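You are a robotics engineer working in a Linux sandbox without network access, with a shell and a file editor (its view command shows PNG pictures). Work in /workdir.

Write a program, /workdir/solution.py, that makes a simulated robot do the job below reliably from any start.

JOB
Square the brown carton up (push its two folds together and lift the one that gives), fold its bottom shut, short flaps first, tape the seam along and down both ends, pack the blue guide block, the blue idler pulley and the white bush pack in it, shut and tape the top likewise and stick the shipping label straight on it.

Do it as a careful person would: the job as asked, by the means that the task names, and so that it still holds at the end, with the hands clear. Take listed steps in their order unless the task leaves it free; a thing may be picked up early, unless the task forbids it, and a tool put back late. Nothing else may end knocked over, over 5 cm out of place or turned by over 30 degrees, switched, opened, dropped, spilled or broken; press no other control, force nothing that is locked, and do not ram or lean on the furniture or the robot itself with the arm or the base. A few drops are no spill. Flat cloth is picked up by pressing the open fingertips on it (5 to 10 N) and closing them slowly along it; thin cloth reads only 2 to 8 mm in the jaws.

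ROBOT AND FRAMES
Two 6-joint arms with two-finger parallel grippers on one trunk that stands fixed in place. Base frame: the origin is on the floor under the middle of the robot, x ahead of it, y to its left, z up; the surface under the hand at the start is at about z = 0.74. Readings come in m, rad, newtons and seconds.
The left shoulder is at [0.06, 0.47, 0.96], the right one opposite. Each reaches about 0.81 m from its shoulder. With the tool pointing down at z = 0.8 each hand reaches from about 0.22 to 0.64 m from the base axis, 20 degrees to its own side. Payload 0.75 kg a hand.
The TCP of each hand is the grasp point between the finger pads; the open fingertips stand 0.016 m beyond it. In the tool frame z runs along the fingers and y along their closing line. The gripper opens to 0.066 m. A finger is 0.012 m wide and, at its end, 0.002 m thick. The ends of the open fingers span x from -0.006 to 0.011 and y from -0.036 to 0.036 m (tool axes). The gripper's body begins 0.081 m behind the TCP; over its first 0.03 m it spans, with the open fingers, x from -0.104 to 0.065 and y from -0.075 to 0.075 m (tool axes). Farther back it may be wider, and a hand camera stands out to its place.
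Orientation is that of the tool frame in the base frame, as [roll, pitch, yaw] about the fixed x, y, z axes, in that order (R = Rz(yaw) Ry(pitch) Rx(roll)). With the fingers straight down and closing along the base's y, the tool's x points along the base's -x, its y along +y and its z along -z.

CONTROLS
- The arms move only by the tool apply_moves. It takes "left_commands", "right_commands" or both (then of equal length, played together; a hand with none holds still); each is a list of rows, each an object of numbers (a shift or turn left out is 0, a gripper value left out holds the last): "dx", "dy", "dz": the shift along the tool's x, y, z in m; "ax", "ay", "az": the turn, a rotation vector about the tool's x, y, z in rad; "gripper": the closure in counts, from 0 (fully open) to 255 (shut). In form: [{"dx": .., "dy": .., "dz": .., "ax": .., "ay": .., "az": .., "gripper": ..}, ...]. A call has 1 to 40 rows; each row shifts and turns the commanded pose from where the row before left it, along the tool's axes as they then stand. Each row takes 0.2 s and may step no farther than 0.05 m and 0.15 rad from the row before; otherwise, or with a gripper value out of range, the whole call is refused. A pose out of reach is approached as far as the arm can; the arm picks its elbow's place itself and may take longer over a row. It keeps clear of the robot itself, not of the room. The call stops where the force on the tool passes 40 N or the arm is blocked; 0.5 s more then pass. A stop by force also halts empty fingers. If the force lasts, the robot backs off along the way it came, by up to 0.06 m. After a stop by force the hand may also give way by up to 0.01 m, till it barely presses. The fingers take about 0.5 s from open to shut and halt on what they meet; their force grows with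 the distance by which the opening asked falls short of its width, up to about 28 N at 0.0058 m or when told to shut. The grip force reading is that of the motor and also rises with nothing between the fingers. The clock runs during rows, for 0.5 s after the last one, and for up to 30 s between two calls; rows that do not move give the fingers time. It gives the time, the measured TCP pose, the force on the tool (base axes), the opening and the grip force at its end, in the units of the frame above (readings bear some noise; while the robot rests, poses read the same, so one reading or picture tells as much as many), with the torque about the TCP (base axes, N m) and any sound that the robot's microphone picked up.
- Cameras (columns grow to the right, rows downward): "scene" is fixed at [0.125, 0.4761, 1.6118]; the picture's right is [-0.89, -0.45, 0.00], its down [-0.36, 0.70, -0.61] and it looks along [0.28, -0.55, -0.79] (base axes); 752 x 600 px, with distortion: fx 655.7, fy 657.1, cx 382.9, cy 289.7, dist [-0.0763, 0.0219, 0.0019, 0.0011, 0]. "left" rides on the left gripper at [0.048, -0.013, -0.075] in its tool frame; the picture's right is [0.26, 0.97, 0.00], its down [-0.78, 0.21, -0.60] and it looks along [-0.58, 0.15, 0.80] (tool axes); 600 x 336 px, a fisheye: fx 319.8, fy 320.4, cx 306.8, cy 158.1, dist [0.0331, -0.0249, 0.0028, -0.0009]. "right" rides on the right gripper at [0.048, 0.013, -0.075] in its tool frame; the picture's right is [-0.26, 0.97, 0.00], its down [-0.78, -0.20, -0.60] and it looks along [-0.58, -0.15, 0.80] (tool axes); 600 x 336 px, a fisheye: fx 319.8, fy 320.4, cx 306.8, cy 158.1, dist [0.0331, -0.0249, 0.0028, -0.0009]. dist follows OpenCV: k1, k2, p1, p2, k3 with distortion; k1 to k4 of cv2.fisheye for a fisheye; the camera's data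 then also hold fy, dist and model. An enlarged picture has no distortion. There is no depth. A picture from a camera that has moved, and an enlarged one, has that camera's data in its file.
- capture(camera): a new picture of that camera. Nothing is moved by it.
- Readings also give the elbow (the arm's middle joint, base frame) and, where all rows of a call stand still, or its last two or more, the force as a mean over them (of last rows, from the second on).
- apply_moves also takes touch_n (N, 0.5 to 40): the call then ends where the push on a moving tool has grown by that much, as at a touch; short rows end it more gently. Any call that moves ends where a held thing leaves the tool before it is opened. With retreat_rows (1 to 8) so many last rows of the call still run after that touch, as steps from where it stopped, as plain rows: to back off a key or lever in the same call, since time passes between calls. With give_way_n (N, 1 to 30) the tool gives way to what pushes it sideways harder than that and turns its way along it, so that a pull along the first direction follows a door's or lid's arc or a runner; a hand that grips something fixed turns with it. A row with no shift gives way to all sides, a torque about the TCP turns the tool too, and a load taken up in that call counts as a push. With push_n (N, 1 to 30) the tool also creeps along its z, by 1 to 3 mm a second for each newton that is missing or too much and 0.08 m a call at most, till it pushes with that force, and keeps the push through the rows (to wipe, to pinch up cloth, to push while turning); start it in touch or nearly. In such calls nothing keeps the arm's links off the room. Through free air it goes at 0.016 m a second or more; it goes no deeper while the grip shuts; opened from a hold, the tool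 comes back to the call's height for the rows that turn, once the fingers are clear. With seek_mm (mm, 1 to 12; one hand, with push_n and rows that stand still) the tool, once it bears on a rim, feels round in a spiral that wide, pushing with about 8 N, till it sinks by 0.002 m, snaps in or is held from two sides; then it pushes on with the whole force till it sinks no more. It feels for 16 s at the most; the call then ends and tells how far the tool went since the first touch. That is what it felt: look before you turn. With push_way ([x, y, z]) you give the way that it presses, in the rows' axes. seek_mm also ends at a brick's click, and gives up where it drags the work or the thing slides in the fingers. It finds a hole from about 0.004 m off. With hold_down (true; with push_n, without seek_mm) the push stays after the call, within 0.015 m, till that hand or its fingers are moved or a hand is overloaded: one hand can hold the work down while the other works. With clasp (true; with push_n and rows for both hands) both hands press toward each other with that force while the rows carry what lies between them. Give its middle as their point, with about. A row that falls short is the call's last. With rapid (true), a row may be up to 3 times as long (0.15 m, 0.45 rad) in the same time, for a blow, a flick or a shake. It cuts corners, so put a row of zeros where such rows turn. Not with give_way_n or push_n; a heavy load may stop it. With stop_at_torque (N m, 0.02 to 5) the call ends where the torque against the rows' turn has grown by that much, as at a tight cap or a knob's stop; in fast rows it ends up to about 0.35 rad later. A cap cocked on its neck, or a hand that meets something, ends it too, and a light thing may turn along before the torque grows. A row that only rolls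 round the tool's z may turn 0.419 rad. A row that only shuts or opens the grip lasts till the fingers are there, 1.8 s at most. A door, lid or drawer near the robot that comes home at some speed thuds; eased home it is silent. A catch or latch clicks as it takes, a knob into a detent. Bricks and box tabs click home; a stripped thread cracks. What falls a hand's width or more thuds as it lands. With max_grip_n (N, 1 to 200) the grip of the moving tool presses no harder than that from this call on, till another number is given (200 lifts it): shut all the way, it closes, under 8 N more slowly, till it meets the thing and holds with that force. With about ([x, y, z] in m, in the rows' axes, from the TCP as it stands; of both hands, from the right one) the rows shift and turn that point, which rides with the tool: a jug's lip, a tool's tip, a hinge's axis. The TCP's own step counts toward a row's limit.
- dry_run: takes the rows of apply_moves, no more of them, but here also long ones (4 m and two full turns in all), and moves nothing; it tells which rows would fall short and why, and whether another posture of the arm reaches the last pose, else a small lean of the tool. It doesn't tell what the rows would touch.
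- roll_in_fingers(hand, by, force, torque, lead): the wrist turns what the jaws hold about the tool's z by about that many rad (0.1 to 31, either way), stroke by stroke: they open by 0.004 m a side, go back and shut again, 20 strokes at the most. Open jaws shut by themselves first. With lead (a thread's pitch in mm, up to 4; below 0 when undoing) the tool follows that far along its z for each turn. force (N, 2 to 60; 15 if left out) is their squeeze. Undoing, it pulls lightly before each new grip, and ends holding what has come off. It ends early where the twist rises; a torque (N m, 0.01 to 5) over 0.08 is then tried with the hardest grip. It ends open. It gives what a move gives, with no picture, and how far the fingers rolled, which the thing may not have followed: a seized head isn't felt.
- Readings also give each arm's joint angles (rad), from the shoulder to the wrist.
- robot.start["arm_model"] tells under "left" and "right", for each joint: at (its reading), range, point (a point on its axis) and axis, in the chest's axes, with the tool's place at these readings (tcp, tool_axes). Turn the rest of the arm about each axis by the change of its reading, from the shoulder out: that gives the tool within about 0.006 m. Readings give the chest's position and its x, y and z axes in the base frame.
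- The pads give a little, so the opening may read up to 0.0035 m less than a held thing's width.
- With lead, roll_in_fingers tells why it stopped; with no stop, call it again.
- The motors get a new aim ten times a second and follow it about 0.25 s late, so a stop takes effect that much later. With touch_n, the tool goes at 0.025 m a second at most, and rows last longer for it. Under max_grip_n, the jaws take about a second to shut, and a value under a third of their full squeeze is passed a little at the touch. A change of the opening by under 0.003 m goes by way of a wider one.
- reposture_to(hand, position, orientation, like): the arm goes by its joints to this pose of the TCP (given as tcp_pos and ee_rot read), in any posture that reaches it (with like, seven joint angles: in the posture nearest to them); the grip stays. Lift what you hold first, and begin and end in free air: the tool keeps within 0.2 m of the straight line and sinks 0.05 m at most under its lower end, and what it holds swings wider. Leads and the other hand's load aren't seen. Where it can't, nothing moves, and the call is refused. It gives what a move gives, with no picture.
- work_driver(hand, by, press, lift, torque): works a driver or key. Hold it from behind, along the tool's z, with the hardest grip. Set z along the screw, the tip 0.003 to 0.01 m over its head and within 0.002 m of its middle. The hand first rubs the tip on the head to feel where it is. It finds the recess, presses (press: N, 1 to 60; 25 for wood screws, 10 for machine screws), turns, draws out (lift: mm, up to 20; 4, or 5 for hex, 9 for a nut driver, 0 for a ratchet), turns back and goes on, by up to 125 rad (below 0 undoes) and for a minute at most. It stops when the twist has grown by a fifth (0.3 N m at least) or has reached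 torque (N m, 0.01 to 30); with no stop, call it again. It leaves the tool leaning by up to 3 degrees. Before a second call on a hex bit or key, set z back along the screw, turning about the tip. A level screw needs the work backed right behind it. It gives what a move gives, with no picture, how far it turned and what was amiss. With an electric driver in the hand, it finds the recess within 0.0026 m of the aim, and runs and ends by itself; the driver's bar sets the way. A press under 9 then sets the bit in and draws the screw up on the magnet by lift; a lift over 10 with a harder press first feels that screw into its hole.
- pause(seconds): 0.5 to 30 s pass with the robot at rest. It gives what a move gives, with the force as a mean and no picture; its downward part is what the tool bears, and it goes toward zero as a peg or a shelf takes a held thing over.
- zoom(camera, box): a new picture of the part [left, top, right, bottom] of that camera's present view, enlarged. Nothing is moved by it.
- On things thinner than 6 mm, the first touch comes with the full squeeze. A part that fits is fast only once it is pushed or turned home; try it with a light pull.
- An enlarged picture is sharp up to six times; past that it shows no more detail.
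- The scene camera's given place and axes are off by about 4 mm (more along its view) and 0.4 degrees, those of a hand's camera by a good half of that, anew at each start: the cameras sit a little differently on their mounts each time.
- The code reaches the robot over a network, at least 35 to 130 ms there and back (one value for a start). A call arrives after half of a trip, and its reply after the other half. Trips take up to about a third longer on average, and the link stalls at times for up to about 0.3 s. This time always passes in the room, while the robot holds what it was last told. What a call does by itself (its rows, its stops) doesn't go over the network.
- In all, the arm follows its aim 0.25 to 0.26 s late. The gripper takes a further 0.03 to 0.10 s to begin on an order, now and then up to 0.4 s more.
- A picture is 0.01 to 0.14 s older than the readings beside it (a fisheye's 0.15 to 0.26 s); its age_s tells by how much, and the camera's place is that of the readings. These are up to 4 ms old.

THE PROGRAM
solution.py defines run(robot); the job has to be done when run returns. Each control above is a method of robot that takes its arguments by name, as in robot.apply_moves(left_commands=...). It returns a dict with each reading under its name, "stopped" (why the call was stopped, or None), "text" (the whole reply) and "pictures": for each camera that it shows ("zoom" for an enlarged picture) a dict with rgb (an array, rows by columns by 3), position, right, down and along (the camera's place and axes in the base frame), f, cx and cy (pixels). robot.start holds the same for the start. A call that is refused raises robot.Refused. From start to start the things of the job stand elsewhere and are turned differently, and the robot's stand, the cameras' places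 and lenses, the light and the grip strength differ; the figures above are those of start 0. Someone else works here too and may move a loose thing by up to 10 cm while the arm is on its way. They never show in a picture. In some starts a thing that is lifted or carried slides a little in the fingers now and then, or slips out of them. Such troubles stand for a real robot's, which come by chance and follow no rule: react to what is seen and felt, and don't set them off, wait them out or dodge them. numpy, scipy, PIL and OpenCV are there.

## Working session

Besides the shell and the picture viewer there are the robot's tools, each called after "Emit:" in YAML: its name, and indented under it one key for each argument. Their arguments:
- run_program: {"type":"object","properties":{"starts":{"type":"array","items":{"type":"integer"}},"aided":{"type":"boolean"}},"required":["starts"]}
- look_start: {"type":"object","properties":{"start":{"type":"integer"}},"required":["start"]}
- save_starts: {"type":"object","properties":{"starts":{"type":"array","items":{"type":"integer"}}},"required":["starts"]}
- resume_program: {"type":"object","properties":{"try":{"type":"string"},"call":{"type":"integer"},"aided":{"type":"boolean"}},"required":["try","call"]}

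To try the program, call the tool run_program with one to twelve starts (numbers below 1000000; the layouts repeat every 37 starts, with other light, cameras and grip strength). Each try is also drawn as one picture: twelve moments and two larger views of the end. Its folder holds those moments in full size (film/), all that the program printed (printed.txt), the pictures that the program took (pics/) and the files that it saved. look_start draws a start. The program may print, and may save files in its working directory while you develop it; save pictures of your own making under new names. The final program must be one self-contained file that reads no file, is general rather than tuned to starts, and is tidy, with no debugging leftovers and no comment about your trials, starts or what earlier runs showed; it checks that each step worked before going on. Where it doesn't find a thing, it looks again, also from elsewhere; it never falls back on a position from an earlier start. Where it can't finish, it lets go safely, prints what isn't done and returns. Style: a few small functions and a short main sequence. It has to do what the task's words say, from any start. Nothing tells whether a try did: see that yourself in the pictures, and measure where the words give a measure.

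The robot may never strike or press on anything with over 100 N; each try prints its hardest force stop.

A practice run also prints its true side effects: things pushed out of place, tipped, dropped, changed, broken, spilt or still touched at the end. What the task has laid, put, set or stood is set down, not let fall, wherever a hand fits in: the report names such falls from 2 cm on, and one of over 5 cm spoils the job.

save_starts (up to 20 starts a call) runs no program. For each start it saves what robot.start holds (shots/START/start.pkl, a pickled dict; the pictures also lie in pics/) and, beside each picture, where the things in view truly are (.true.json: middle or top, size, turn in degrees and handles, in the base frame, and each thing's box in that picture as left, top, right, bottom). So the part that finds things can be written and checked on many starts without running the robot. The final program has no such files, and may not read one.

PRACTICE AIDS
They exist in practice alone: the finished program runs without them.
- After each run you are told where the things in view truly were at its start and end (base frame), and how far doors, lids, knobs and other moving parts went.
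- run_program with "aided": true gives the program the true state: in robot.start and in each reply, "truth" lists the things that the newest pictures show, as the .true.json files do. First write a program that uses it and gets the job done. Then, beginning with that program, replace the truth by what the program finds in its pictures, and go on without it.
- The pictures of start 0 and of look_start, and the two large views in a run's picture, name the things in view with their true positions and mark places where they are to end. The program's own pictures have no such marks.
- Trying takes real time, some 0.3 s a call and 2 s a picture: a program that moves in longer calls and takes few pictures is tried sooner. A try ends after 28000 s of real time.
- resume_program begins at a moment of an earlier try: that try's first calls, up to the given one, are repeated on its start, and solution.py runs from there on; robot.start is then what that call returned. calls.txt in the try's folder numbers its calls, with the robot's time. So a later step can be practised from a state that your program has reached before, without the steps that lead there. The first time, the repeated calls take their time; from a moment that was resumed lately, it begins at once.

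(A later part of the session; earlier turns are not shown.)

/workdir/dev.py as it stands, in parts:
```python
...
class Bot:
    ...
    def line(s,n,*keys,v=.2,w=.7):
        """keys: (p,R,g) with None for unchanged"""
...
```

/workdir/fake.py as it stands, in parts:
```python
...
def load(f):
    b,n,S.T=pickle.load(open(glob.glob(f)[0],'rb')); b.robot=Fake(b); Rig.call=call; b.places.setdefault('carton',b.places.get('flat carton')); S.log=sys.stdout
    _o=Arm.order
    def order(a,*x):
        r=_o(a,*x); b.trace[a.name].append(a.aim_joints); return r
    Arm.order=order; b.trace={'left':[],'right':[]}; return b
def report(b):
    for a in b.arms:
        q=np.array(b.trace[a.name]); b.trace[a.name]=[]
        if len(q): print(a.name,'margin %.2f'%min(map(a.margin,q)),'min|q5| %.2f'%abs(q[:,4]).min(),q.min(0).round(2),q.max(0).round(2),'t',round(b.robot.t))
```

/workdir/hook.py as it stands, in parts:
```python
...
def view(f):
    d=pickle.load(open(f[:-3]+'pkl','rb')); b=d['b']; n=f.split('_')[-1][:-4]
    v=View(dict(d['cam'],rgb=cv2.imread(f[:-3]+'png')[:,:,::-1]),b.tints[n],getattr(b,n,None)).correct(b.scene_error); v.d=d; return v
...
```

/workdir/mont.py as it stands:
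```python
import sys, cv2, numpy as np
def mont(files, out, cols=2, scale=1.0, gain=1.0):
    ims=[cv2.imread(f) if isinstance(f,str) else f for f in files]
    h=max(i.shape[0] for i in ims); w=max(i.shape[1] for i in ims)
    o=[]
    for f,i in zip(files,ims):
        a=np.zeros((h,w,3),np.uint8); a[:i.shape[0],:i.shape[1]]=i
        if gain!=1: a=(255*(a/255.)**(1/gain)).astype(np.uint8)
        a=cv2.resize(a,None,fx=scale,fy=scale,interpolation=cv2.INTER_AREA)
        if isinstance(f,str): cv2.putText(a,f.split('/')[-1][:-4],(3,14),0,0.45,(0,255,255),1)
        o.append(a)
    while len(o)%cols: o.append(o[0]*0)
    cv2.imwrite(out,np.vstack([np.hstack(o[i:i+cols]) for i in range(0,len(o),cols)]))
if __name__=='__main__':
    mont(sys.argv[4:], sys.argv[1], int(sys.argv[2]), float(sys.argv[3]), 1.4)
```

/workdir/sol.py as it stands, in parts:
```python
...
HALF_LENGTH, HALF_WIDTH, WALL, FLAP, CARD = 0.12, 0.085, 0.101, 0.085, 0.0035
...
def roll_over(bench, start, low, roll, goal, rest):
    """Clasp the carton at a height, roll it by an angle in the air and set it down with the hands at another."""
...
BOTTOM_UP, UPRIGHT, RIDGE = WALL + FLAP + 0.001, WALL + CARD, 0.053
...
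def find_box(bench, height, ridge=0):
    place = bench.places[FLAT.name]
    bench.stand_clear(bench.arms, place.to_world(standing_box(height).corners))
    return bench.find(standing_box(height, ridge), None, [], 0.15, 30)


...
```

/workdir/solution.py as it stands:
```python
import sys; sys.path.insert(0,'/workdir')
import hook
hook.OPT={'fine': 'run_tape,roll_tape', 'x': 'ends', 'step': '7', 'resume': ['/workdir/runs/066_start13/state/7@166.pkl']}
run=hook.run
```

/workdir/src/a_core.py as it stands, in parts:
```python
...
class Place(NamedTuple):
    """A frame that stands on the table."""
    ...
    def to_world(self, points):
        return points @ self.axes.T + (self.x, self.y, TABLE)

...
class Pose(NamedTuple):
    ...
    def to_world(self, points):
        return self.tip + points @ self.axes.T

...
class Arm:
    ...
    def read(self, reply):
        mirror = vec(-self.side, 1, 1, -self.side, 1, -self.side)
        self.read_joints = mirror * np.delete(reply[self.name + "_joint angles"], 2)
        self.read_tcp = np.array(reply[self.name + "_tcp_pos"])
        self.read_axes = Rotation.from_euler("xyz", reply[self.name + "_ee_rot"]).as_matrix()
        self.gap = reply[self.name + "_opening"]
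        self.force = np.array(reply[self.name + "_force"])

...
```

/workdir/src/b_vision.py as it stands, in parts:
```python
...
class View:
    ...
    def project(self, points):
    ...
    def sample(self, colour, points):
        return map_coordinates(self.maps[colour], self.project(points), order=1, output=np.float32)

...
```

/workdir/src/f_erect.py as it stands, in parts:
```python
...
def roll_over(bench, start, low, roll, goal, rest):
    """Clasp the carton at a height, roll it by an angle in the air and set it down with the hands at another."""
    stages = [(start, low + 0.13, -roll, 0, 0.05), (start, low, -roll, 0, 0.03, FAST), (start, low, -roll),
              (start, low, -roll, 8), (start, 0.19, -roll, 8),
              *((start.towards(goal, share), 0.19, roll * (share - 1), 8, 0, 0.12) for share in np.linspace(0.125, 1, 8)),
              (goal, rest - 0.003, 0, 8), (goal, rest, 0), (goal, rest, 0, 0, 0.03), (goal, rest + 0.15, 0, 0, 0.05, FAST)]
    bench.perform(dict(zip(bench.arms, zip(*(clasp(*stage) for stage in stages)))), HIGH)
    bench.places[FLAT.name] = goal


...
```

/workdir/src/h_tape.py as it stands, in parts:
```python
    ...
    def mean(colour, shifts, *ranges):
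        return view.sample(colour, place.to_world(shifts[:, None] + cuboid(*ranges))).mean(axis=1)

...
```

```bash
cd /workdir && cat src/g_flaps.py src/h_tape.py src/z_main.py; cat build.py hook.py extra.py lg.sh tl.sh fake.py
```

```text
# ------------------------------------------------------------------ the flaps

BOTTOM_UP, UPRIGHT, RIDGE = WALL + FLAP + 0.001, WALL + CARD, 0.053


def on_short_flap(arm, place, top, angle, force=0):
    """A shut hand on the short flap at its end of the carton, when that is folded in by an angle."""
    flap = place.axes @ turn(X, arm.side * angle)
    tip = place.at(0, arm.side * (HALF_LENGTH + 0.002), top - CARD) + flap @ (0, 0.005 * arm.side, 0.055)
    axes = pointing(place.yaw - 90 * arm.side, 62 - 4 * arm.side)
    return Pose(tip, axes, SHUT, flap @ (0, -arm.side * force, 0), speed=SLOW)


def on_long_flap(arm, place, top, angle, inwards=0, down=0, radius=None):
    """The left hand on the far long flap or the right hand on the near one, folded in by an angle."""
    flap = place.axes @ turn(Y, -arm.side * angle)
    tip = place.at(arm.side * HALF_WIDTH, 0, top) + flap @ (0.005 * arm.side, 0, radius or np.interp(angle, (40, 90), (0.068, 0.055)))
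    axes = arm.radial(place.at(), 49 - 5 * arm.side, -8 - 8 * arm.side)
    return Pose(tip, axes, SHUT, place.axes @ (-arm.side * inwards, 0, -down), speed=SLOW)


def fold_pair(bench, on_flap, place, top, stages, seconds):
    """Fold two facing flaps in, hold them while the creases set, and let them rise in the last three stages."""
    ways = {arm: within_reach(arm, [on_flap(arm, place, top, *stage) for stage in own]) for arm, own in zip(bench.arms, stages)}
    bench.perform({arm: [overhead(arm, way[0], 0.06), *way[:-3]] for arm, way in ways.items()}, TABLE + top + 0.11)
    bench.wait(seconds)
    bench.move({arm: [*way[-3:], overhead(arm, way[-1], 0.08)] for arm, way in ways.items()})


def fold_short(bench, place, top):
    stages = [[-20], [0], *([angle, 5] for angle in range(13, 134, 15)), [110], [90], [70]]
    fold_pair(bench, on_short_flap, place, top, [stages, stages], 10)


def fold_long(bench, place, top):
    """Each hand in turn folds its flap while the other one backs the opposite wall up."""
    arc = [(0, 0, 0), (10, 6, 0), (25, 7.5, 2), (38, 7, 4), (51, 5.5, 6), (64, 3.5, 7), (77, 1.5, 8), (90, 0, 9)]
    folding = [[-20], [-15], *arc, [90], [70], [45]]
    beside = [[-20], (-70, 0, 0, 0.02), (0, 0, 0, -0.008)]
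    backing = [*beside, *((0, inwards, 0, -0.008) for _, inwards, _ in arc[1:]), *beside[::-1]]
    fold_pair(bench, on_long_flap, place, top, [folding, backing], 4)
    fold_pair(bench, on_long_flap, place, top, [backing, folding], 4)


def find_box(bench, height, ridge=0):
    place = bench.places[FLAT.name]
    bench.stand_clear(bench.arms, place.to_world(standing_box(height).corners))
    return bench.find(standing_box(height, ridge), None, [], 0.15, 30)


def close_flaps(bench, top):
    fold_short(bench, find_box(bench, top + FLAP), top)
    fold_long(bench, find_box(bench, top + FLAP), top)
    find_box(bench, top, RIDGE)
# ------------------------------------------------------------------ taping

ROLLER_RADIUS, HANDLE_END = 0.013, vec(-0.18, -0.027, 0.029)
SHOWN = -0.135, 0.045, 95


def rolling(hold, place, top, along, up, slant, forwards=0, down=0):
    """The gun with its roller by the seam, slanted up from the seam's direction and pressed on."""
    axes = place.axes @ turn(X, slant) @ np.column_stack([-Y, Z, -X])
    return gun_pose(hold, place.at(0, along, top + up), axes, place.axes @ (0, forwards, -down))


def tape_ways(hold, place, top):
    """For the right end, the top and the left end: the gun's way there, its way along, and which way it presses."""
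    edge, lift = HALF_LENGTH + CARD, ROLLER_RADIUS
    end = edge + lift
    faces = (([(-end - 0.03, 0.02, 148), (-end - 0.02, -0.042, 148), (-end, -0.042, 148, 8)],
              [(-end, 0.008, 150, 8), (-end, 0.03, 145, 4)], Y),
             ([(-0.1, 0.03, 115), (-0.1, lift, 98, 0, 11)], [(-0.04, lift, 88, 0, 11)], -Z),
             ([], [(edge, lift, 80, 0, 11)], -Z),
             ([(end + 0.004, lift, 60), (end + 0.002, -0.01, 38), (end - 0.006, -0.014, 33, -8)],
              [(end - 0.006, -0.055, 33, -8), (end + 0.02, -0.055, 35), (end + 0.07, -0.05, 60), (end + 0.1, 0, 80)], -Y))
    return [([rolling(hold, place, top, *stage) for stage in there], [rolling(hold, place, top, *stage) for stage in along],
             place.axes @ way) for there, along, way in faces]


def pressing_top(arm, place, top, x, y, swing, gap, force):
    """Waypoints that bring the fingertips down on the shut carton."""
    down = Pose(place.at(x, y, top + 0.006), arm.radial(place.at(), 48 + min(swing, 0) / 3, swing), gap, -force * Z, speed=SLOW)
    return within_reach(arm, [down.slack(0.09 * Z), down.slack(0.05 * Z), down.but(0.02 * Z), down])


def seen_hold(bench, place, top):
    """How the gun lies in the right hand, from where the left camera sees its roller over the seam; or None."""
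    def mean(colour, shifts, *ranges):
        return view.sample(colour, place.to_world(shifts[:, None] + cuboid(*ranges))).mean(axis=1)

    def taped(across, low, high):
        return mean("tape", shifts, across, [SHOWN[0]], top + SHOWN[1] + np.arange(low, high, 0.002))

    view = bench.look(bench.left)
    shifts = cuboid(np.arange(-0.05, 0.05, 0.001), [0], np.arange(-0.03, 0.03, 0.002))
    band, flank, level = np.arange(-0.022, 0.023, 0.002), np.arange(0.025, 0.032, 0.002), shifts[::30] * (0.4, 0, 0)
    merit = taped(band, -0.01, 0.02) - taped([*flank, *-flank], -0.01, 0.02) - taped(band, -0.022, -0.013)
    if merit.max() < 0.4:
        return None
    seam = level[mean("light", level, [0], np.arange(-0.115, -0.07, 0.003), [top]).argmin()]
    across, _, up = shifts[merit.argmax()] - seam - (bench.right.pose.tip - bench.right.aim.tip) @ place.axes
    print(across, up)
    droop = rotation(-Y * across / (ROLLER - HANDLE_END)[0])
    return Pose(HANDLE_END + droop @ (GUN_HOLD.tip - HANDLE_END) + up * X, droop @ GUN_HOLD.axes)


def roll_tape(bench, faces, aside):
    """Roll the gun over the faces unless it snags or is lost; the left hand steps aside for it half way."""
    left, right = bench.arms

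    def follows(way):
        return bench.move({right: way}) and has_gun(right) and (right.aim.tip - right.pose.tip) @ faces[0][2] < 0.03

    for there, along, push in faces:
        if there:
            right.trim = ZERO
            if not follows(there):
                return
        else:
            bench.move({left: aside})
        bench.bear(right, push)
        if not follows(along):
            return


def run_tape(bench, place, top):
    left, right = bench.arms
    shown = rolling(GUN_HOLD, place, top, *SHOWN)
    astride = pressing_top(left, place, top, 0, 0.07, 15, OPEN, 16)
    aside = pressing_top(left, place, top, 0.065, 0.02, -25, SHUT, 16)
    bench.travel({left: astride + aside}, TABLE + top + 0.11)
    bench.move({left: astride})
    take_gun(bench)
    bench.travel({right: sum((there + along for there, along, _ in tape_ways(GUN_HOLD, place, top)), [shown])}, shown.tip[2])
    hold = seen_hold(bench, place, top)
    if hold:
        roll_tape(bench, tape_ways(hold, place, top), [astride[1], astride[1].but(gap=SHUT), *aside[1:]])
    bench.move({right: [rolling(GUN_HOLD, place, top, np.clip(place.to_local(right.aim.tip)[1], -0.18, 0.18), 0.07, 90)]})
    bench.move({left: [overhead(left, left.aim, 0.09)]})


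def tape_seam(bench, top):
    place = find_box(bench, top, RIDGE)
    run_tape(bench, place, top)
    lay_gun(bench, GUN_PARK)
    find_box(bench, top)
STEPS = [("find the carton", calibrate), ("find the other things", survey), ("make room", make_room),
         ("park the gun", park_gun), ("square the carton up", square_up), ("stand it on end", stand_on_end),
         ("fold the bottom", lambda b: close_flaps(b, BOTTOM_UP)), ("tape the bottom", lambda b: tape_seam(b, BOTTOM_UP))]
"""build.py final | lib | [run_dir step] [stop=step] [x=func]: writes sol.py and solution.py (x: function of extra.py run at the end)"""
import sys,glob
src='\n\n'.join(open(f).read() for f in sorted(glob.glob('/workdir/src/*.py')))
open('/workdir/sol.py','w').write(src)
a=[x for x in sys.argv[1:] if '=' not in x]; o=dict(x.split('=') for x in sys.argv[1:] if '=' in x)
if a==['lib']: sys.exit()
if a!=['final']:
    if a:
        o['step']=a[-1]; o['resume']=[]
        for d in a[:-1]:
            for f in sorted(glob.glob(f'/workdir/runs/{d}/state/{a[-1]}@*.pkl') or glob.glob(f'/workdir/runs/{d}_*/state/{a[-1]}@*.pkl')):
                o['resume'].append(f); print('try',f.split('/')[-3],'call',int(f.split('@')[1][:-4]))
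    src=f"import sys; sys.path.insert(0,'/workdir')\nimport hook\nhook.OPT={o!r}\nrun=hook.run\n"
open('/workdir/solution.py','w').write(src)
import sys,os,pickle,time,traceback,shutil
import sol
from sol import *
np.set_printoptions(precision=3,suppress=True,linewidth=220)
OPT={}
class S: th=2; C=None; stale=''; n=0; T={}; fresh=set(); clock=0; log=None; b=None
def log(*a): print(*a,file=S.log,flush=True)
def say(*a): print(*a); log(*a)
def mm(v): return ','.join('%.0f'%(1000*x) for x in v)
def who():
    f=sys._getframe(2); o=[]
    while f and len(o)<2:
        if f.f_code.co_name not in ('call','play','move','travel','perform','look','run','<lambda>','call_','play_','move_','<module>','_run_code','_run_module_as_main','_run_module_code','run_path'): o.append(f.f_code.co_name)
        f=f.f_back
    return '<'.join(o)
def tplaces(T):
    o={}
    for th,k,dy,off in ((BLOCK,'blue guide block',90,0),(PULLEY,'blue idler pulley',0,0),(PACK,'white bush pack',0,0),(LABEL,'shipping label',90,0),(FLAT,'brown carton',90,(0,-.085)),(GUN,'red tape gun',0,0)):
        if k not in T: continue
        t=T[k]; p=Place(*t['centre'][:2],t['yaw']+dy)
        if off: p=Place(*p.at(*off)[:2],p.yaw)
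        if th is GUN: p=Place(*Place(*t['handles'][0][:2],p.yaw).at(.124,.027)[:2],p.yaw)
        o[th.name]=p
    return o
def cpose(T,fresh=None):
    """true middle of the walls, axes (bottom->top, toward left wall, front->back) and wall angle"""
    fresh=fresh or S.fresh or set(T); th=S.th
    for n,f in (('left wall',0),('right wall',0),('back wall',180)):
        if n in fresh: th=S.th=abs(f-T[n]['now'])
    u=vec(0,-cos(th),sin(th)); n=vec(0,sin(th),cos(th))*.00175; A=[];B=[]
    for w,c,h in (('front',-.085*u-.00175*Z,.0505),('back',.085*u+.00175*Z,.0505),('left',.12*Y+n,.047),('right',-.12*Y-n,.047)):
        for k,key,p in (('brown carton' if w=='front' else w+' wall','centre',c),(w+' top flap','pivot',c+h*X),(w+' bottom flap','pivot',c-h*X)):
            if k in fresh: A.append(p); B.append(T[k][key])
    A=np.array(A);B=np.array(B)
    if len(A)>2 and np.linalg.svd(A-A.mean(0))[1][1]>.01:
        R=Rotation.align_vectors(B-B.mean(0),A-A.mean(0))[0].as_matrix(); S.C=(B.mean(0)-R@A.mean(0),R); S.stale=''
    else: S.stale='?'
    return S.C
def truth():
    T=S.T; o=''
    if T and cpose(T):
        c,R=S.C; o+=f"C{S.stale} {mm(c)} y{wrap(bearing(R[:,1])-90):.0f} up{np.degrees(np.arctan2(R[2,0],R[2,2])):.0f} p{np.degrees(np.arcsin(R[2,1])):.0f} w{S.th:.0f}"
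    for n in sorted(S.fresh):
        if abs(T[n].get('now',0))>=1 and 'wall' not in n: o+=' %s%d'%(''.join(w[0] for w in n.split()[:2]),T[n]['now'])
    return o
_call,_play,_locate=Rig.call,Rig.play,sol.locate
def call_(s,control,**k):
    r=_call(s,control,**k); S.n+=1; S.clock=r.get('clock',S.clock)
    if 'truth' in r:
        S.fresh={t['name'].replace('brown carton ','') for t in r['truth']}
        for t in r['truth']: S.T[t['name'].replace('brown carton ','')]=t
    known=('left_','right_','chest','clock','truth','pictures','text','stopped','left joints allow','right joints allow','taken','stops so')
    ex={a:b for a,b in r.items() if not a.startswith(known) and 'times;' not in a}
    if ex or r['stopped']: (log if list(ex)==['heard'] and not r['stopped'] else say)('  ! call',S.n,who(),r['stopped'] or '',ex)
    if control=='apply_moves' and 'scene' in r.get('pictures',{}): cv2.imwrite(f'my/m{S.n:03d}.jpg',r['pictures']['scene']['rgb'][:,:,::-1])
    if control=='capture':
        c=k['camera']; p=r['pictures'][c]; cv2.imwrite(f'my/{S.n:03d}_{c}.png',p['rgb'][:,:,::-1])
        pickle.dump({'cam':{k:v for k,v in p.items() if k!='rgb'},'T':S.T,'fresh':S.fresh,'b':s,'who':who()},open(f'my/{S.n:03d}_{c}.pkl','wb')); log(f'[{S.n}] pic {c}',who())
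    return r
def play_(s,orders):
    ok=_play(s,orders); o=f'[{S.n}] {S.clock:.0f}s {who()}'
    for a in s.arms:
        if a in orders or a.aim.push.any(): o+=f' | {a.name[0]} {mm(a.pose.tip)} e {mm(a.pose.tip-a.aim.tip)} f {mm(a.force/1000)} o{a.gap*1000:.0f}'
    g=S.T.get('red tape gun')
    if 'red tape gun' in S.fresh and 60<g['tilt']<120 and cpose(S.T):
        c,R=S.C; P=Place(c[0],c[1],wrap(bearing(R[:,1])-90,180)); h=P.to_local(vec(*g['handles'][0])); d=P.to_local(vec(*g['centre']))-h
        sl=np.degrees(np.arctan2(-d[2],-d[1]))+10.2; r=h+turn(X,sl)@vec(0,-.234,-.034); r[0]=h[0]+2.4*d[0]
        n=P.axes.T@s.right.pose.axes@GUN_GRIP.axes.T@X
        o+=f" ROLLER {mm(r-Z*(c[2]-TABLE+.0525))} sl{sl:.0f} hand{np.degrees(np.arctan2(-n[2],-n[1])):.0f} F {mm(P.axes.T@s.right.force/1000)} t{g['tilt']}"
    else:
      for a in s.arms:
        for k in ('red tape gun','blue guide block','blue idler pulley','white bush pack','shipping label'):
            if k in S.fresh and a.gap<.06 and norm(a.pose.tip-S.T[k]['centre'])<.1: o+=f" <{k.split()[-1]} "+' '.join(mm((x-a.pose.tip)@a.pose.axes) for x in [S.T[k]['centre']]+S.T[k].get('handles',[]))+f" t{S.T[k]['tilt']}>"
    log(o,'||',truth()); return ok
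def locate_(view,thing,place,reach,swing):
    p,m=_locate(view,thing,place,reach,swing); t=tplaces(S.T).get(thing.name)
    if 'carton' in thing.name and S.T and cpose(S.T):
        c,R=S.C; t=Place(c[0],c[1],bearing(R[:,1])-90)
        if thing.corners[:,0].max()>.13: t=Place(*t.at(0,-.085*(1-cos(S.th)))[:2],t.yaw)
    if 'fit_errors' not in who(): log(f'    see {thing.name}{thing.corners[:,2].max()*1000:.0f} {mm(p[:2])} y{p.yaw:.1f} m{m:.2f}',f'ERR {mm(vec(*p[:2])-t[:2])} y{wrap(p.yaw-t.yaw,180):.1f}' if t else '')
    return p,m
_fit=sol.fit_errors
def fit_(b,views,place):
    r=_fit(b,views,place); log('    FIT',len(views),round(r*1e3,2),[mm(a.joint_error) for a in b.arms],[mm(a.camera_error) for a in b.arms],mm(b.scene_error)); return r
sol.fit_errors=fit_
Rig.__getstate__=lambda s:{k:v for k,v in s.__dict__.items() if k!='robot'}
_move=Rig.move
def move_(s,plan):
    if not any(w in who() for w in OPT.get('fine','-').split(',')): return _move(s,plan)
    for i in range(max(map(len,plan.values()))):
        ok=_move(s,{a:[p[min(i,len(p)-1)]] for a,p in plan.items()})
        if not ok: break
    return ok
def run(robot):
    Rig.move=move_
    Rig.call,Rig.play,sol.locate=call_,play_,locate_
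    os.makedirs('my',exist_ok=True); os.makedirs('state',exist_ok=True); S.log=open('log.txt','w'); shutil.copy('/workdir/sol.py','sol.txt')
    steps=getattr(sol,'STEPS',[]); first=0
    if 'resume' in OPT:
        c=[pickle.load(open(f,'rb')) for f in OPT['resume']]
        b,S.n,S.T=min(c,key=lambda x:sum(norm(a.read_tcp-robot.start[a.name+'_tcp_pos']) for a in x[0].arms)); b.robot=robot; b.places.setdefault('carton',b.places.get('flat carton')); first=int(OPT['step'])
    else:
        b=Bench(robot)
        for t in robot.start.get('truth',[]): S.T[t['name'].replace('brown carton ','')]=t
    S.b=b
    def keep(i):
        if i!=first: b.wait(.5)
        pickle.dump((b,S.n,S.T),open(f'state/{i}@{S.n}.pkl','wb'))
    try:
        for i in range(first,int(OPT.get('stop',len(steps)))+1):
            keep(i)
            if i==int(OPT.get('stop',len(steps))): break
            log('=====',i,steps[i][0]); steps[i][1](b)
        if 'x' in OPT:
            import extra; getattr(extra,OPT['x'])(b)
        say(f'DONE {S.clock:.0f}s call {S.n}',truth())
    except Failed as e: say(f'FAILED step {i} call {S.n} {S.clock:.0f}s:',e,truth()); log(traceback.format_exc())
    except Exception: say(traceback.format_exc()[-900:])
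def view(f):
    d=pickle.load(open(f[:-3]+'pkl','rb')); b=d['b']; n=f.split('_')[-1][:-4]
    v=View(dict(d['cam'],rgb=cv2.imread(f[:-3]+'png')[:,:,::-1]),b.tints[n],getattr(b,n,None)).correct(b.scene_error); v.d=d; return v
_ot=Arm.orders_to
def ot_(a,poses,over):
    try: return _ot(a,poses,over)
    except Failed:
        for p in poses: log('   ',mm(p.tip),'STAND' if p.meets_stand() else '',*['%.2f %s'%(a.margin(q),q.round(1)) for q in a.postures(p)])
        raise
Arm.orders_to=ot_
from hook import *
def ends(b,top=BOTTOM_UP):
    p=b.places['carton']
    for a in b.arms:
        t=p.at(0,a.side*.12,top-.04)
        for d,h,x,r in itertools.product((.14,.1),(.12,.16,.2),(0,-.06,-.12,.06),(0,40,-40,90,-90)):
            pose=eye_pose(a,t+p.axes@(x,a.side*d,h),t,r)
            if a.reaches(pose) and pose.tip[2]>TABLE+top+.02: break
        log('eye',d,h,x,r); b.travel({a:[pose]},HIGH); b.look(a); b.stand_clear([a],WHOLE_TABLE)
#!/bin/bash
# lg.sh run [from-call] [lines]
f=$(ls -d /workdir/runs/$1* | head -1)/log.txt
awk -v n=${2:-0} '/^\[/{k=substr($1,2)+0} k>=n' $f | grep -v ' pic \|stand_clear' | sed '/^Traceback/,$d' | sed -E 's/s [a-z_<>]+ \|/ |/; s/ \|\| / /' | cut -c1-260 | head -${3:-60}
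#!/bin/bash
./lg.sh $1 $2 ${3:-60} | sed -E 's/\| l [^|]*\| r/| r/; s/ C .*//; s/ f [-0-9,]* / /; s/ [0-9]+ \| r [-0-9,]+//; s/ROLLER //; s/  ! call [0-9]+ [a-z_<]+ +\{.heard.:/    /'
"""offline kinematic run of a step: fake.py state.pkl 'code using b' """
import sys,pickle,glob
from hook import *
class Fake:
    def __init__(s,b): s.b=b; s.t=0
def call(b,control,**k):
    for a in b.arms:
        a.read_joints=a.aim_joints-a.joint_error; a.gap=a.sent_gap
    if control=='apply_moves': b.robot.t+=.2*len(next(iter(k.values())))+.6
    return {'stopped':None}
def load(f):
    b,n,S.T=pickle.load(open(glob.glob(f)[0],'rb')); b.robot=Fake(b); Rig.call=call; b.places.setdefault('carton',b.places.get('flat carton')); S.log=sys.stdout
    _o=Arm.order
    def order(a,*x):
        r=_o(a,*x); b.trace[a.name].append(a.aim_joints); return r
    Arm.order=order; b.trace={'left':[],'right':[]}; return b
def report(b):
    for a in b.arms:
        q=np.array(b.trace[a.name]); b.trace[a.name]=[]
        if len(q): print(a.name,'margin %.2f'%min(map(a.margin,q)),'min|q5| %.2f'%abs(q[:,4]).min(),q.min(0).round(2),q.max(0).round(2),'t',round(b.robot.t))
```

```bash
cd /workdir && python3 build.py 066 7 fine=run_tape,roll_tape,follows x=ends
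```

```text
try 066_start13 call 166
```

Emit:
resume_program:
  try: "066_start13"
  call: 166
  aided: true

```text
start 13: the program ran to its end; ended at 540 s after 68 calls; force stops 0; side effects: none; picture: runs/073_start13/film.png
truly, at the start (base frame, m): brown carton middle [0.354, -0.172, 0.742], turned 7.0 degrees; blue guide block middle [0.335, 0.077, 0.754], turned 50.0 degrees; brown carton inside top [0.359, -0.217, 0.828], turned 7.0 degrees; blue idler pulley middle [0.42, 0.301, 0.753], turned 165.0 degrees; white bush pack middle [0.368, 0.185, 0.755], turned 169.0 degrees; shipping label middle [0.546, 0.1, 0.815], turned -70.0 degrees; brown carton left wall middle [0.319, -0.176, 0.749], turned to 2.0 degrees (shut 90.0, open 0.0); brown carton left bottom flap middle [0.33, -0.266, 0.749], turned to 0.0 degrees (shut 90.0, open 0.0); brown carton front bottom flap middle [0.365, -0.265, 0.742], turned to 0.0 degrees (shut 90.0, open 0.0); brown carton left top flap middle [0.309, -0.087, 0.749], turned to 0.0 degrees (shut 90.0, open 0.0); brown carton front top flap middle [0.343, -0.079, 0.742], turned to 0.0 degrees (shut 90.0, open 0.0); brown carton back wall middle [0.523, -0.152, 0.752], turned to 178.0 degrees (shut 90.0, open 0.0); brown carton back bottom flap middle [0.534, -0.245, 0.752], turned to 0.0 degrees (shut 90.0, open 0.0); brown carton back top flap middle [0.512, -0.059, 0.752], turned to 0.0 degrees (shut 90.0, open 0.0); red tape gun middle [0.413, -0.453, 0.769], turned 17.0 degrees; label feeder middle [0.571, 0.109, 0.777], turned -70.0 degrees
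truly, at the end (base frame, m): brown carton middle [0.333, -0.212, 0.876], turned -48.0 degrees; blue guide block middle [0.424, 0.439, 0.754], turned 90.0 degrees; brown carton inside top [0.397, -0.154, 0.921], turned -48.0 degrees; blue idler pulley middle [0.42, 0.301, 0.753], turned 165.0 degrees; white bush pack middle [0.306, 0.437, 0.755], turned 180.0 degrees; shipping label middle [0.546, 0.1, 0.815], turned -70.0 degrees; brown carton left bottom flap middle [0.345, -0.096, 0.923], turned to 90.0 degrees (shut 90.0, open 0.0); brown carton front bottom flap middle [0.365, -0.183, 0.927], turned to 90.2 degrees (shut 90.0, open 0.0); brown carton left wall middle [0.316, -0.064, 0.876], turned to 89.5 degrees (shut 90.0, open 0.0); brown carton front top flap middle [0.334, -0.212, 0.783], turned to 1.6 degrees (shut 90.0, open 0.0)
truly, parts that move: brown carton left wall turns from 90 (shut) to 0 (open) degrees: 2 at the start, 2 to 89.8 on the way, 89.5 at the end; brown carton left bottom flap turns from 90 (shut) to 0 (open) degrees: 0 at the start, 0 to 90 on the way, 90 at the end; brown carton front bottom flap turns from 90 (shut) to 0 (open) degrees: 0 at the start, 0 to 90.3 on the way, 90.2 at the end; brown carton left top flap turns from 90 (shut) to 0 (open) degrees: 0 at the start, 0 to 1.2 on the way, 1.1 at the end; brown carton front top flap turns from 90 (shut) to 0 (open) degrees: 0 at the start, 0 to 2.8 on the way, 1.6 at the end; brown carton back wall turns from 90 (shut) to 0 (open) degrees: 178 at the start, 90.2 to 178 on the way, 90.5 at the end; brown carton back bottom flap turns from 90 (shut) to 0 (open) degrees: 0 at the start, 0 to 90.3 on the way, 90.3 at the end; brown carton back top flap turns from 90 (shut) to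 0 (open) degrees: 0 at the start, -0.8 to 1.1 on the way, 0.2 at the end
0.001541418651531187 0.0045688841426623494
DONE 540s call 234 C 398,-154,876 y42 up-90 p-0 w90 fb90 ft1 lb90
```

```bash
cd /workdir && ./tl.sh 073 183 60; python3 mont.py tmp/a.png 3 .8 $(ls runs/073*/my/*t.png | tail -3) $(ls runs/073*/my/*scene.png | tail -1)
```

```text
[183] e 5,0,1 o22 <gun 38,-20,5 -30,-3,-60 t0>
[184] e 5,0,1 o22 <gun 38,-20,5 -30,-3,-60 t0>
[185] e 5,0,1 o22 <gun 38,-20,5 -30,-3,-60 t0>
[186] e 3,0,0 o22 <gun 38,-19,7 -25,-2,-63 t5>
[188] e 1,-2,-2 o22 4,-135,44 sl95 hand95 F -4,2,-6 t89
[191] e 2,-3,1 o22 2,-167,17 sl148 hand148 F -5,6,-5 t90
[192] e 2,-0,2 o22 3,-155,-44 sl148 hand148 F 0,-0,-2 t90
     'rip'}
[193] e 1,-0,-4 o22 2,-137,-53 sl146 hand149 F 4,-13,-4 t89
[194] e 2,-1,-4 o22 3,-137,-52 sl147 hand149 F -1,-5,-6 t89
     'rip'}
[195] e 2,5,-8 o23 4,-137,-19 sl145 hand151 F 1,-6,-7 t90
[196] e 1,13,-5 o23 9,-130,11 sl141 hand147 F 1,-1,-6 t89
[197] e 4,-2,2 o22 7,-103,25 sl114 hand115 F 4,-4,-3 t90
     'rip'}
[198] e 2,-5,3 o22 2,-101,12 sl98 hand98 F 3,-3,8 t90
     'rip'}
[199] e -1,-4,4 o22 1,-99,12 sl98 hand97 F -2,2,-2 t90
     'rip'}
[200] e 2,-5,4 o22 2,-39,12 sl89 hand87 F 4,-1,6 t89
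[201] e 1,-5,4 o22 2,-40,12 sl88 hand87 F 3,-2,6 t89
[202] e 1,-5,4 o22 2,-40,12 sl88 hand87 F 4,-1,6 t90
[203] e 0,-4,5 o22 2,-40,12 sl88 hand87 F 3,-1,6 t90
[204] e 0,-4,5 o22 -0,-38,12 sl89 hand87 F 3,-1,4 t90
[205] e 0,-4,5 o22 1,-39,12 sl88 hand87 F 3,-2,3 t90
[206] e -0,-4,4 o22 -1,-38,12 sl89 hand87 F -0,-0,2 t89
     'rip, rip, rip'}
[207] e 5,-4,6 o22 4,112,13 sl76 hand78 F -3,-2,7 t90
[208] e -2,1,2 o22 -1,145,9 sl59 hand60 F -4,-4,-7 t89
[209] e -1,-1,-1 o22 -1,140,-16 sl36 hand38 F -5,-4,-6 t89
     'rip'}
[210] e 9,-4,-0 o24 0,137,-33 sl38 hand32 F -3,1,-4 t90
[211] e 7,-5,-7 o24 -1,136,-41 sl38 hand32 F 4,14,-5 t90
[212] e 7,-6,-0 o24 -2,137,-76 sl38 hand32 F -1,7,-2 t90
[213] e 4,-7,-0 o24 -4,164,-76 sl40 hand34 F -4,-4,-5 t91
[214] e 6,-6,-5 o24 -4,216,-69 sl64 hand59 F 6,5,-3 t90
     'snap'}
[215] e 5,-6,-2 o23 0,248,-12 sl84 hand79 F 5,3,-3 t90
[216] e 5,-7,0 o23 2,192,68 sl94 hand89 F 1,0,-6 t90
[217] e 4,-7,4 o23 1,187,70 sl92 hand90 F -1,-0,-6 t90
[219] e -3,1,-7 o22 <gun 39,-20,16 -20,-1,-55 t8>
[220] e 7,-2,5 o22 <gun 41,-21,13 -26,-3,-53 t0>
[221] e 4,-1,1 o50
    see carton187 397,-153 y42.5 m0.83 ERR -0,1 y0.5
eye 0.14 0.12 0 -90
[226] 517 | l 253,-42,952 e 3,1,3 o66
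eye 0.14 0.16 0 -40
[231] e 2,1,3 o66
DONE 540s call 234
```

View /workdir/tmp/a.png

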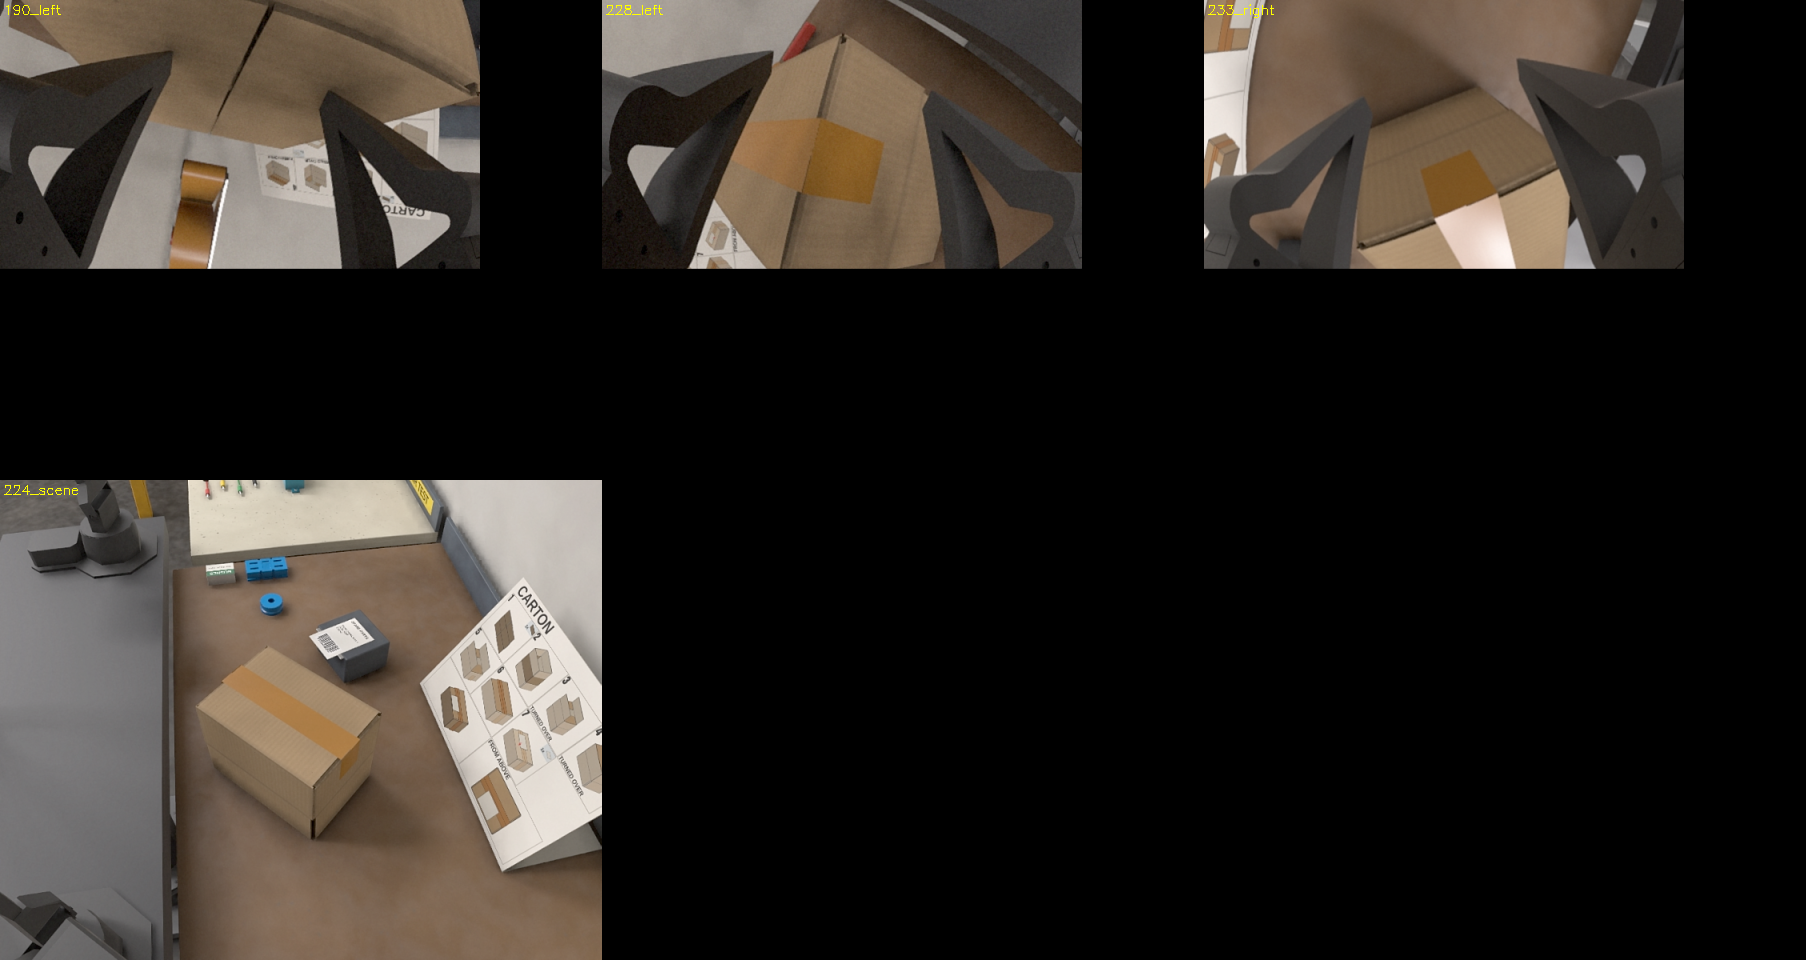

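```bash
cd /workdir && cat > tmp/legs.py <<'E'
import sys,glob; sys.path.insert(0,'/workdir')
from hook import *
ims=[]
for f in sys.argv[2:]:
    v=view(f); b=v.d['b']; p=b.places['carton']; top=float(sys.argv[1]); side=v.arm.side
    xs=np.arange(-.09,.09,.0005); zs=np.arange(.01,-.11,-.0005)
    P=np.stack([*np.meshgrid(xs,zs)],-1); P=np.stack([P[...,0],np.full(P.shape[:2],side*.1235),top+P[...,1]],-1)
    r,c=v.project(p.to_world(P)); im=cv2.remap(v.picture['rgb'][:,:,::-1].copy(),c.astype('f4'),r.astype('f4'),1)
    for z in range(0,110,10): cv2.line(im,(0,20+2*z),(12 if z%50 else 30,20+2*z),(0,0,255))
    ims.append(im); t=v.sample('tape',p.to_world(P))[:,150:210].mean(1); print(f,zs[t>.5].min())
cv2.imwrite('tmp/a.png',np.hstack(ims))
E
python3 tmp/legs.py .187 runs/073*/my/228_left.png runs/073*/my/233_right.png $(ls runs/072*/my/*t.png | tail -2)
```

```text
runs/073_start13/my/228_left.png -0.06000000000000006
runs/073_start13/my/233_right.png -0.05800000000000006
runs/072_start13/my/235_left.png -0.06050000000000006
runs/072_start13/my/240_right.png -0.05750000000000006
```

View /workdir/tmp/a.png

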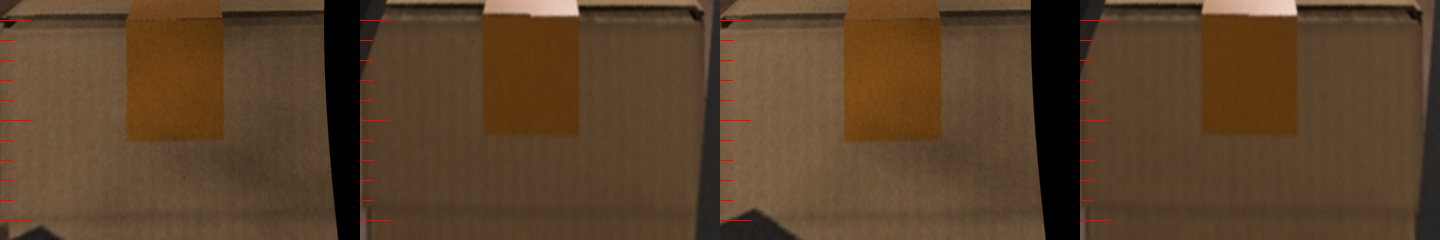

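```bash
cd /workdir
cat > src/i_pack.py <<'E'
# ------------------------------------------------------------------ packing

PACKING = Place(0.365, -0.015, 28)


def turn_over(bench):
    roll_over(bench, find_box(bench, BOTTOM_UP), 0.125, 180, PACKING, BOTTOM_UP + 0.002 - 0.125)
    find_box(bench, UPRIGHT + FLAP)
E
python3 - <<'E'
s=open('/workdir/src/z_main.py').read()
s=s.replace('BOTTOM_UP))]\n','BOTTOM_UP)),\n         ("turn it over", turn_over)]\n')
open('/workdir/src/z_main.py','w').write(s)
E
python3 build.py 073 8 fine=roll_over; python3 -c "
from fake import *
b=load('runs/073_start13/state/8@*'); roll_over(b,b.places['carton'],.125,180,PACKING,.064); report(b)"
```

```text
try 073_start13 call 225
    280,-25,995  0.73 [-1.3  0.2  1.7  0.6  0.6  2.3] 0.52 [-1.3  0.2  1.7 -2.6 -0.6 -0.8]
    293,-40,865  0.77 [-1.3  0.4  1.8  1.1  0.3  1.8] 0.77 [-1.3  0.4  1.8 -2.  -0.3 -1.4]
    314,-62,865  0.70 [-1.2  0.5  1.7  0.9  0.3  1.9] 0.70 [-1.2  0.5  1.7 -2.2 -0.3 -1.2]
    314,-62,865  0.70 [-1.2  0.5  1.7  0.9  0.3  1.9] 0.70 [-1.2  0.5  1.7 -2.2 -0.3 -1.2]
    314,-62,930  0.79 [-1.2  0.4  1.6  0.7  0.5  2.3] 0.60 [-1.2  0.4  1.6 -2.5 -0.5 -0.9]
    313,-42,930  0.65 [-1.1  0.3  1.9 -2.4  0.1 -1.2] 0.90 [-1.1  0.3  1.9  0.7 -0.1  2. ]
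    311,-22,930  0.45 [-1.   0.3  2.1 -2.6  0.5 -1.2] 0.89 [-1.   0.3  2.1  0.5 -0.5  1.9]
    311,-2,930  0.33 [-1.   0.4  2.2 -2.8  0.9 -1.4] 0.83 [-1.   0.4  2.2  0.4 -0.9  1.7]
    310,17,930  0.16 [-1.   0.4  2.3 -2.9  1.2 -1.7] 0.64 [-1.   0.4  2.3  0.2 -1.2  1.5]
    309,37,930  0.04 [-1.1  0.4  2.4  3.   1.2 -1.9] 0.62 [-1.1  0.4  2.4 -0.2 -1.2  1.2]
    308,56,930  0.35 [-1.2  0.3  2.4  2.7  0.9 -2.1] 0.73 [-1.2  0.3  2.4 -0.5 -0.9  1. ]
    307,75,930  0.58 [-1.1  0.1  2.3  2.4  0.4 -2.2] 0.77 [-1.1  0.1  2.3 -0.7 -0.4  1. ]
    307,94,930  0.89 [-0.9 -0.   2.2 -0.6  0.2  0.7] 0.45 [-0.9 -0.   2.2  2.6 -0.2 -2.5]
    307,94,801  0.11 [-0.9  0.4  2.3 -2.8  0.3  2.9] 0.80 [-0.9  0.4  2.3  0.3 -0.3 -0.2]
    307,94,804  0.12 [-0.9  0.3  2.3 -2.8  0.3  2.9] 0.80 [-0.9  0.3  2.3  0.3 -0.3 -0.2]
    293,121,804 STAND 0.09 [-0.9  0.3  2.4 -2.8  0.4  3. ] 0.69 [-0.9  0.3  2.4  0.3 -0.4 -0.2]
    283,139,954  0.76 [-0.9 -0.2  2.3 -0.5  0.3  0.6] 0.36 [-0.9 -0.2  2.3  2.7 -0.3 -2.6]Traceback (most recent call last):
  File "<string>", line 3, in <module>
    b=load('runs/073_start13/state/8@*'); roll_over(b,b.places['carton'],.125,180,PACKING,.064); report(b)
                                          ~~~~~~~~~^^^^^^^^^^^^^^^^^^^^^^^^^^^^^^^^^^^^^^^^^^^^
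  File "/workdir/sol.py", line 1077, in roll_over
    bench.perform(dict(zip(bench.arms, zip(*(clasp(*stage) for stage in stages)))), HIGH)
    ~~~~~~~~~~~~~^^^^^^^^^^^^^^^^^^^^^^^^^^^^^^^^^^^^^^^^^^^^^^^^^^^^^^^^^^^^^^^^^^^^^^^^
  File "/workdir/sol.py", line 382, in perform
    self.travel(plan, over)
    ~~~~~~~~~~~^^^^^^^^^^^^
  File "/workdir/sol.py", line 378, in travel
    if not self.play({arm: arm.orders_to(poses, over) for arm, poses in plan.items()}):
                           ~~~~~~~~~~~~~^^^^^^^^^^^^^
  File "/workdir/hook.py", line 124, in ot_
    try: return _ot(a,poses,over)
                ~~~^^^^^^^^^^^^^^
  File "/workdir/sol.py", line 321, in orders_to
    raise Failed(f"the {self.name} hand cannot work at {poses[-1].tip.round(3)}")
sol.Failed: the left hand cannot work at [0.283 0.139 0.954]
```

```bash
cd /workdir && python3 - <<'E'
s=open('/workdir/src/f_erect.py').read()
s=s.replace("(goal, rest, 0), (goal, rest, 0, 0, 0.03), (goal","(goal, rest, 0), (goal, rest + 0.015, 0, 0, 0.025), (goal")
open('/workdir/src/f_erect.py','w').write(s)
s=open('/workdir/src/i_pack.py').read()
s=s.replace("0.125, 180, PACKING, BOTTOM_UP + 0.002 - 0.125","0.12, 180, PACKING, 0.069")
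open('/workdir/src/i_pack.py','w').write(s)
E
python3 build.py 073 8 fine=roll_over; python3 -c "
from fake import *
b=load('runs/073_start13/state/8@*'); roll_over(b,b.places['carton'],.12,180,PACKING,.069); report(b)"
```

```text
try 073_start13 call 225
left margin 0.13 min|q5| 0.05 [-1.27 -0.3   1.6  -2.81 -1.2  -0.  ] [-0.35  0.53  2.41  1.13  1.58  2.92] t 29
right margin 0.55 min|q5| 0.90 [-0.7  -0.3   1.43 -0.    0.9  -2.45] [ 0.42  0.66  1.93  1.61  1.58 -0.  ] t 29
```

Emit:
resume_program:
  try: "073_start13"
  call: 225
  aided: true

```text
start 13: the program ran to its end; ended at 563 s after 25 calls; force stops 0; side effects: none; picture: runs/074_start13/film.png
truly, at the start (base frame, m): brown carton middle [0.354, -0.172, 0.742], turned 7.0 degrees; blue guide block middle [0.335, 0.077, 0.754], turned 50.0 degrees; brown carton inside top [0.359, -0.217, 0.828], turned 7.0 degrees; blue idler pulley middle [0.42, 0.301, 0.753], turned 165.0 degrees; white bush pack middle [0.368, 0.185, 0.755], turned 169.0 degrees; shipping label middle [0.546, 0.1, 0.815], turned -70.0 degrees; brown carton left wall middle [0.319, -0.176, 0.749], turned to 2.0 degrees (shut 90.0, open 0.0); brown carton left bottom flap middle [0.33, -0.266, 0.749], turned to 0.0 degrees (shut 90.0, open 0.0); brown carton front bottom flap middle [0.365, -0.265, 0.742], turned to 0.0 degrees (shut 90.0, open 0.0); brown carton left top flap middle [0.309, -0.087, 0.749], turned to 0.0 degrees (shut 90.0, open 0.0); brown carton front top flap middle [0.343, -0.079, 0.742], turned to 0.0 degrees (shut 90.0, open 0.0); brown carton back wall middle [0.523, -0.152, 0.752], turned to 178.0 degrees (shut 90.0, open 0.0); brown carton back bottom flap middle [0.534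, -0.245, 0.752], turned to 0.0 degrees (shut 90.0, open 0.0); brown carton back top flap middle [0.512, -0.059, 0.752], turned to 0.0 degrees (shut 90.0, open 0.0); red tape gun middle [0.413, -0.453, 0.769], turned 17.0 degrees; label feeder middle [0.571, 0.109, 0.777], turned -70.0 degrees
truly, at the end (base frame, m): brown carton middle [0.498, 0.052, 0.792], turned -62.0 degrees; blue guide block middle [0.424, 0.439, 0.754], turned 90.0 degrees; brown carton inside top [0.421, 0.012, 0.748], turned -62.0 degrees; blue idler pulley middle [0.42, 0.301, 0.753], turned 165.0 degrees; white bush pack middle [0.306, 0.437, 0.755], turned 180.0 degrees; shipping label middle [0.546, 0.1, 0.815], turned -70.0 degrees; brown carton left top flap middle [0.365, 0.118, 0.882], turned to 1.0 degrees (shut 90.0, open 0.0); brown carton left wall middle [0.364, 0.119, 0.792], turned to 89.5 degrees (shut 90.0, open 0.0); red tape gun middle [0.5, -0.616, 0.769], turned 2.0 degrees; brown carton front top flap middle [0.497, 0.052, 0.886], turned to 0.8 degrees (shut 90.0, open 0.0); brown carton left bottom flap middle [0.385, 0.081, 0.746], turned to 89.8 degrees (shut 90.0, open 0.0); brown carton back top flap middle [0.345, -0.03, 0.886], turned to 0.2 degrees (shut 90.0, open 0.0)
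truly, parts that move: brown carton left wall turns from 90 (shut) to 0 (open) degrees: 2 at the start, 2 to 89.8 on the way, 89.5 at the end; brown carton left bottom flap turns from 90 (shut) to 0 (open) degrees: 0 at the start, 0 to 90 on the way, 89.8 at the end; brown carton front bottom flap turns from 90 (shut) to 0 (open) degrees: 0 at the start, 0 to 90.3 on the way, 90.1 at the end; brown carton left top flap turns from 90 (shut) to 0 (open) degrees: 0 at the start, 0 to 1.2 on the way, 1 at the end; brown carton front top flap turns from 90 (shut) to 0 (open) degrees: 0 at the start, 0 to 2.8 on the way, 0.8 at the end; brown carton back wall turns from 90 (shut) to 0 (open) degrees: 178 at the start, 90.2 to 178 on the way, 90.5 at the end; brown carton back bottom flap turns from 90 (shut) to 0 (open) degrees: 0 at the start, 0 to 90.3 on the way, 90.1 at the end; brown carton back top flap turns from 90 (shut) to 0 (open) degrees: 0 at the start, -0.8 to 1.1 on the way, 0.2 at the end
DONE 563s call 250 C 421,11,792 y28 up90 p0 w90 lb89 lt1
```

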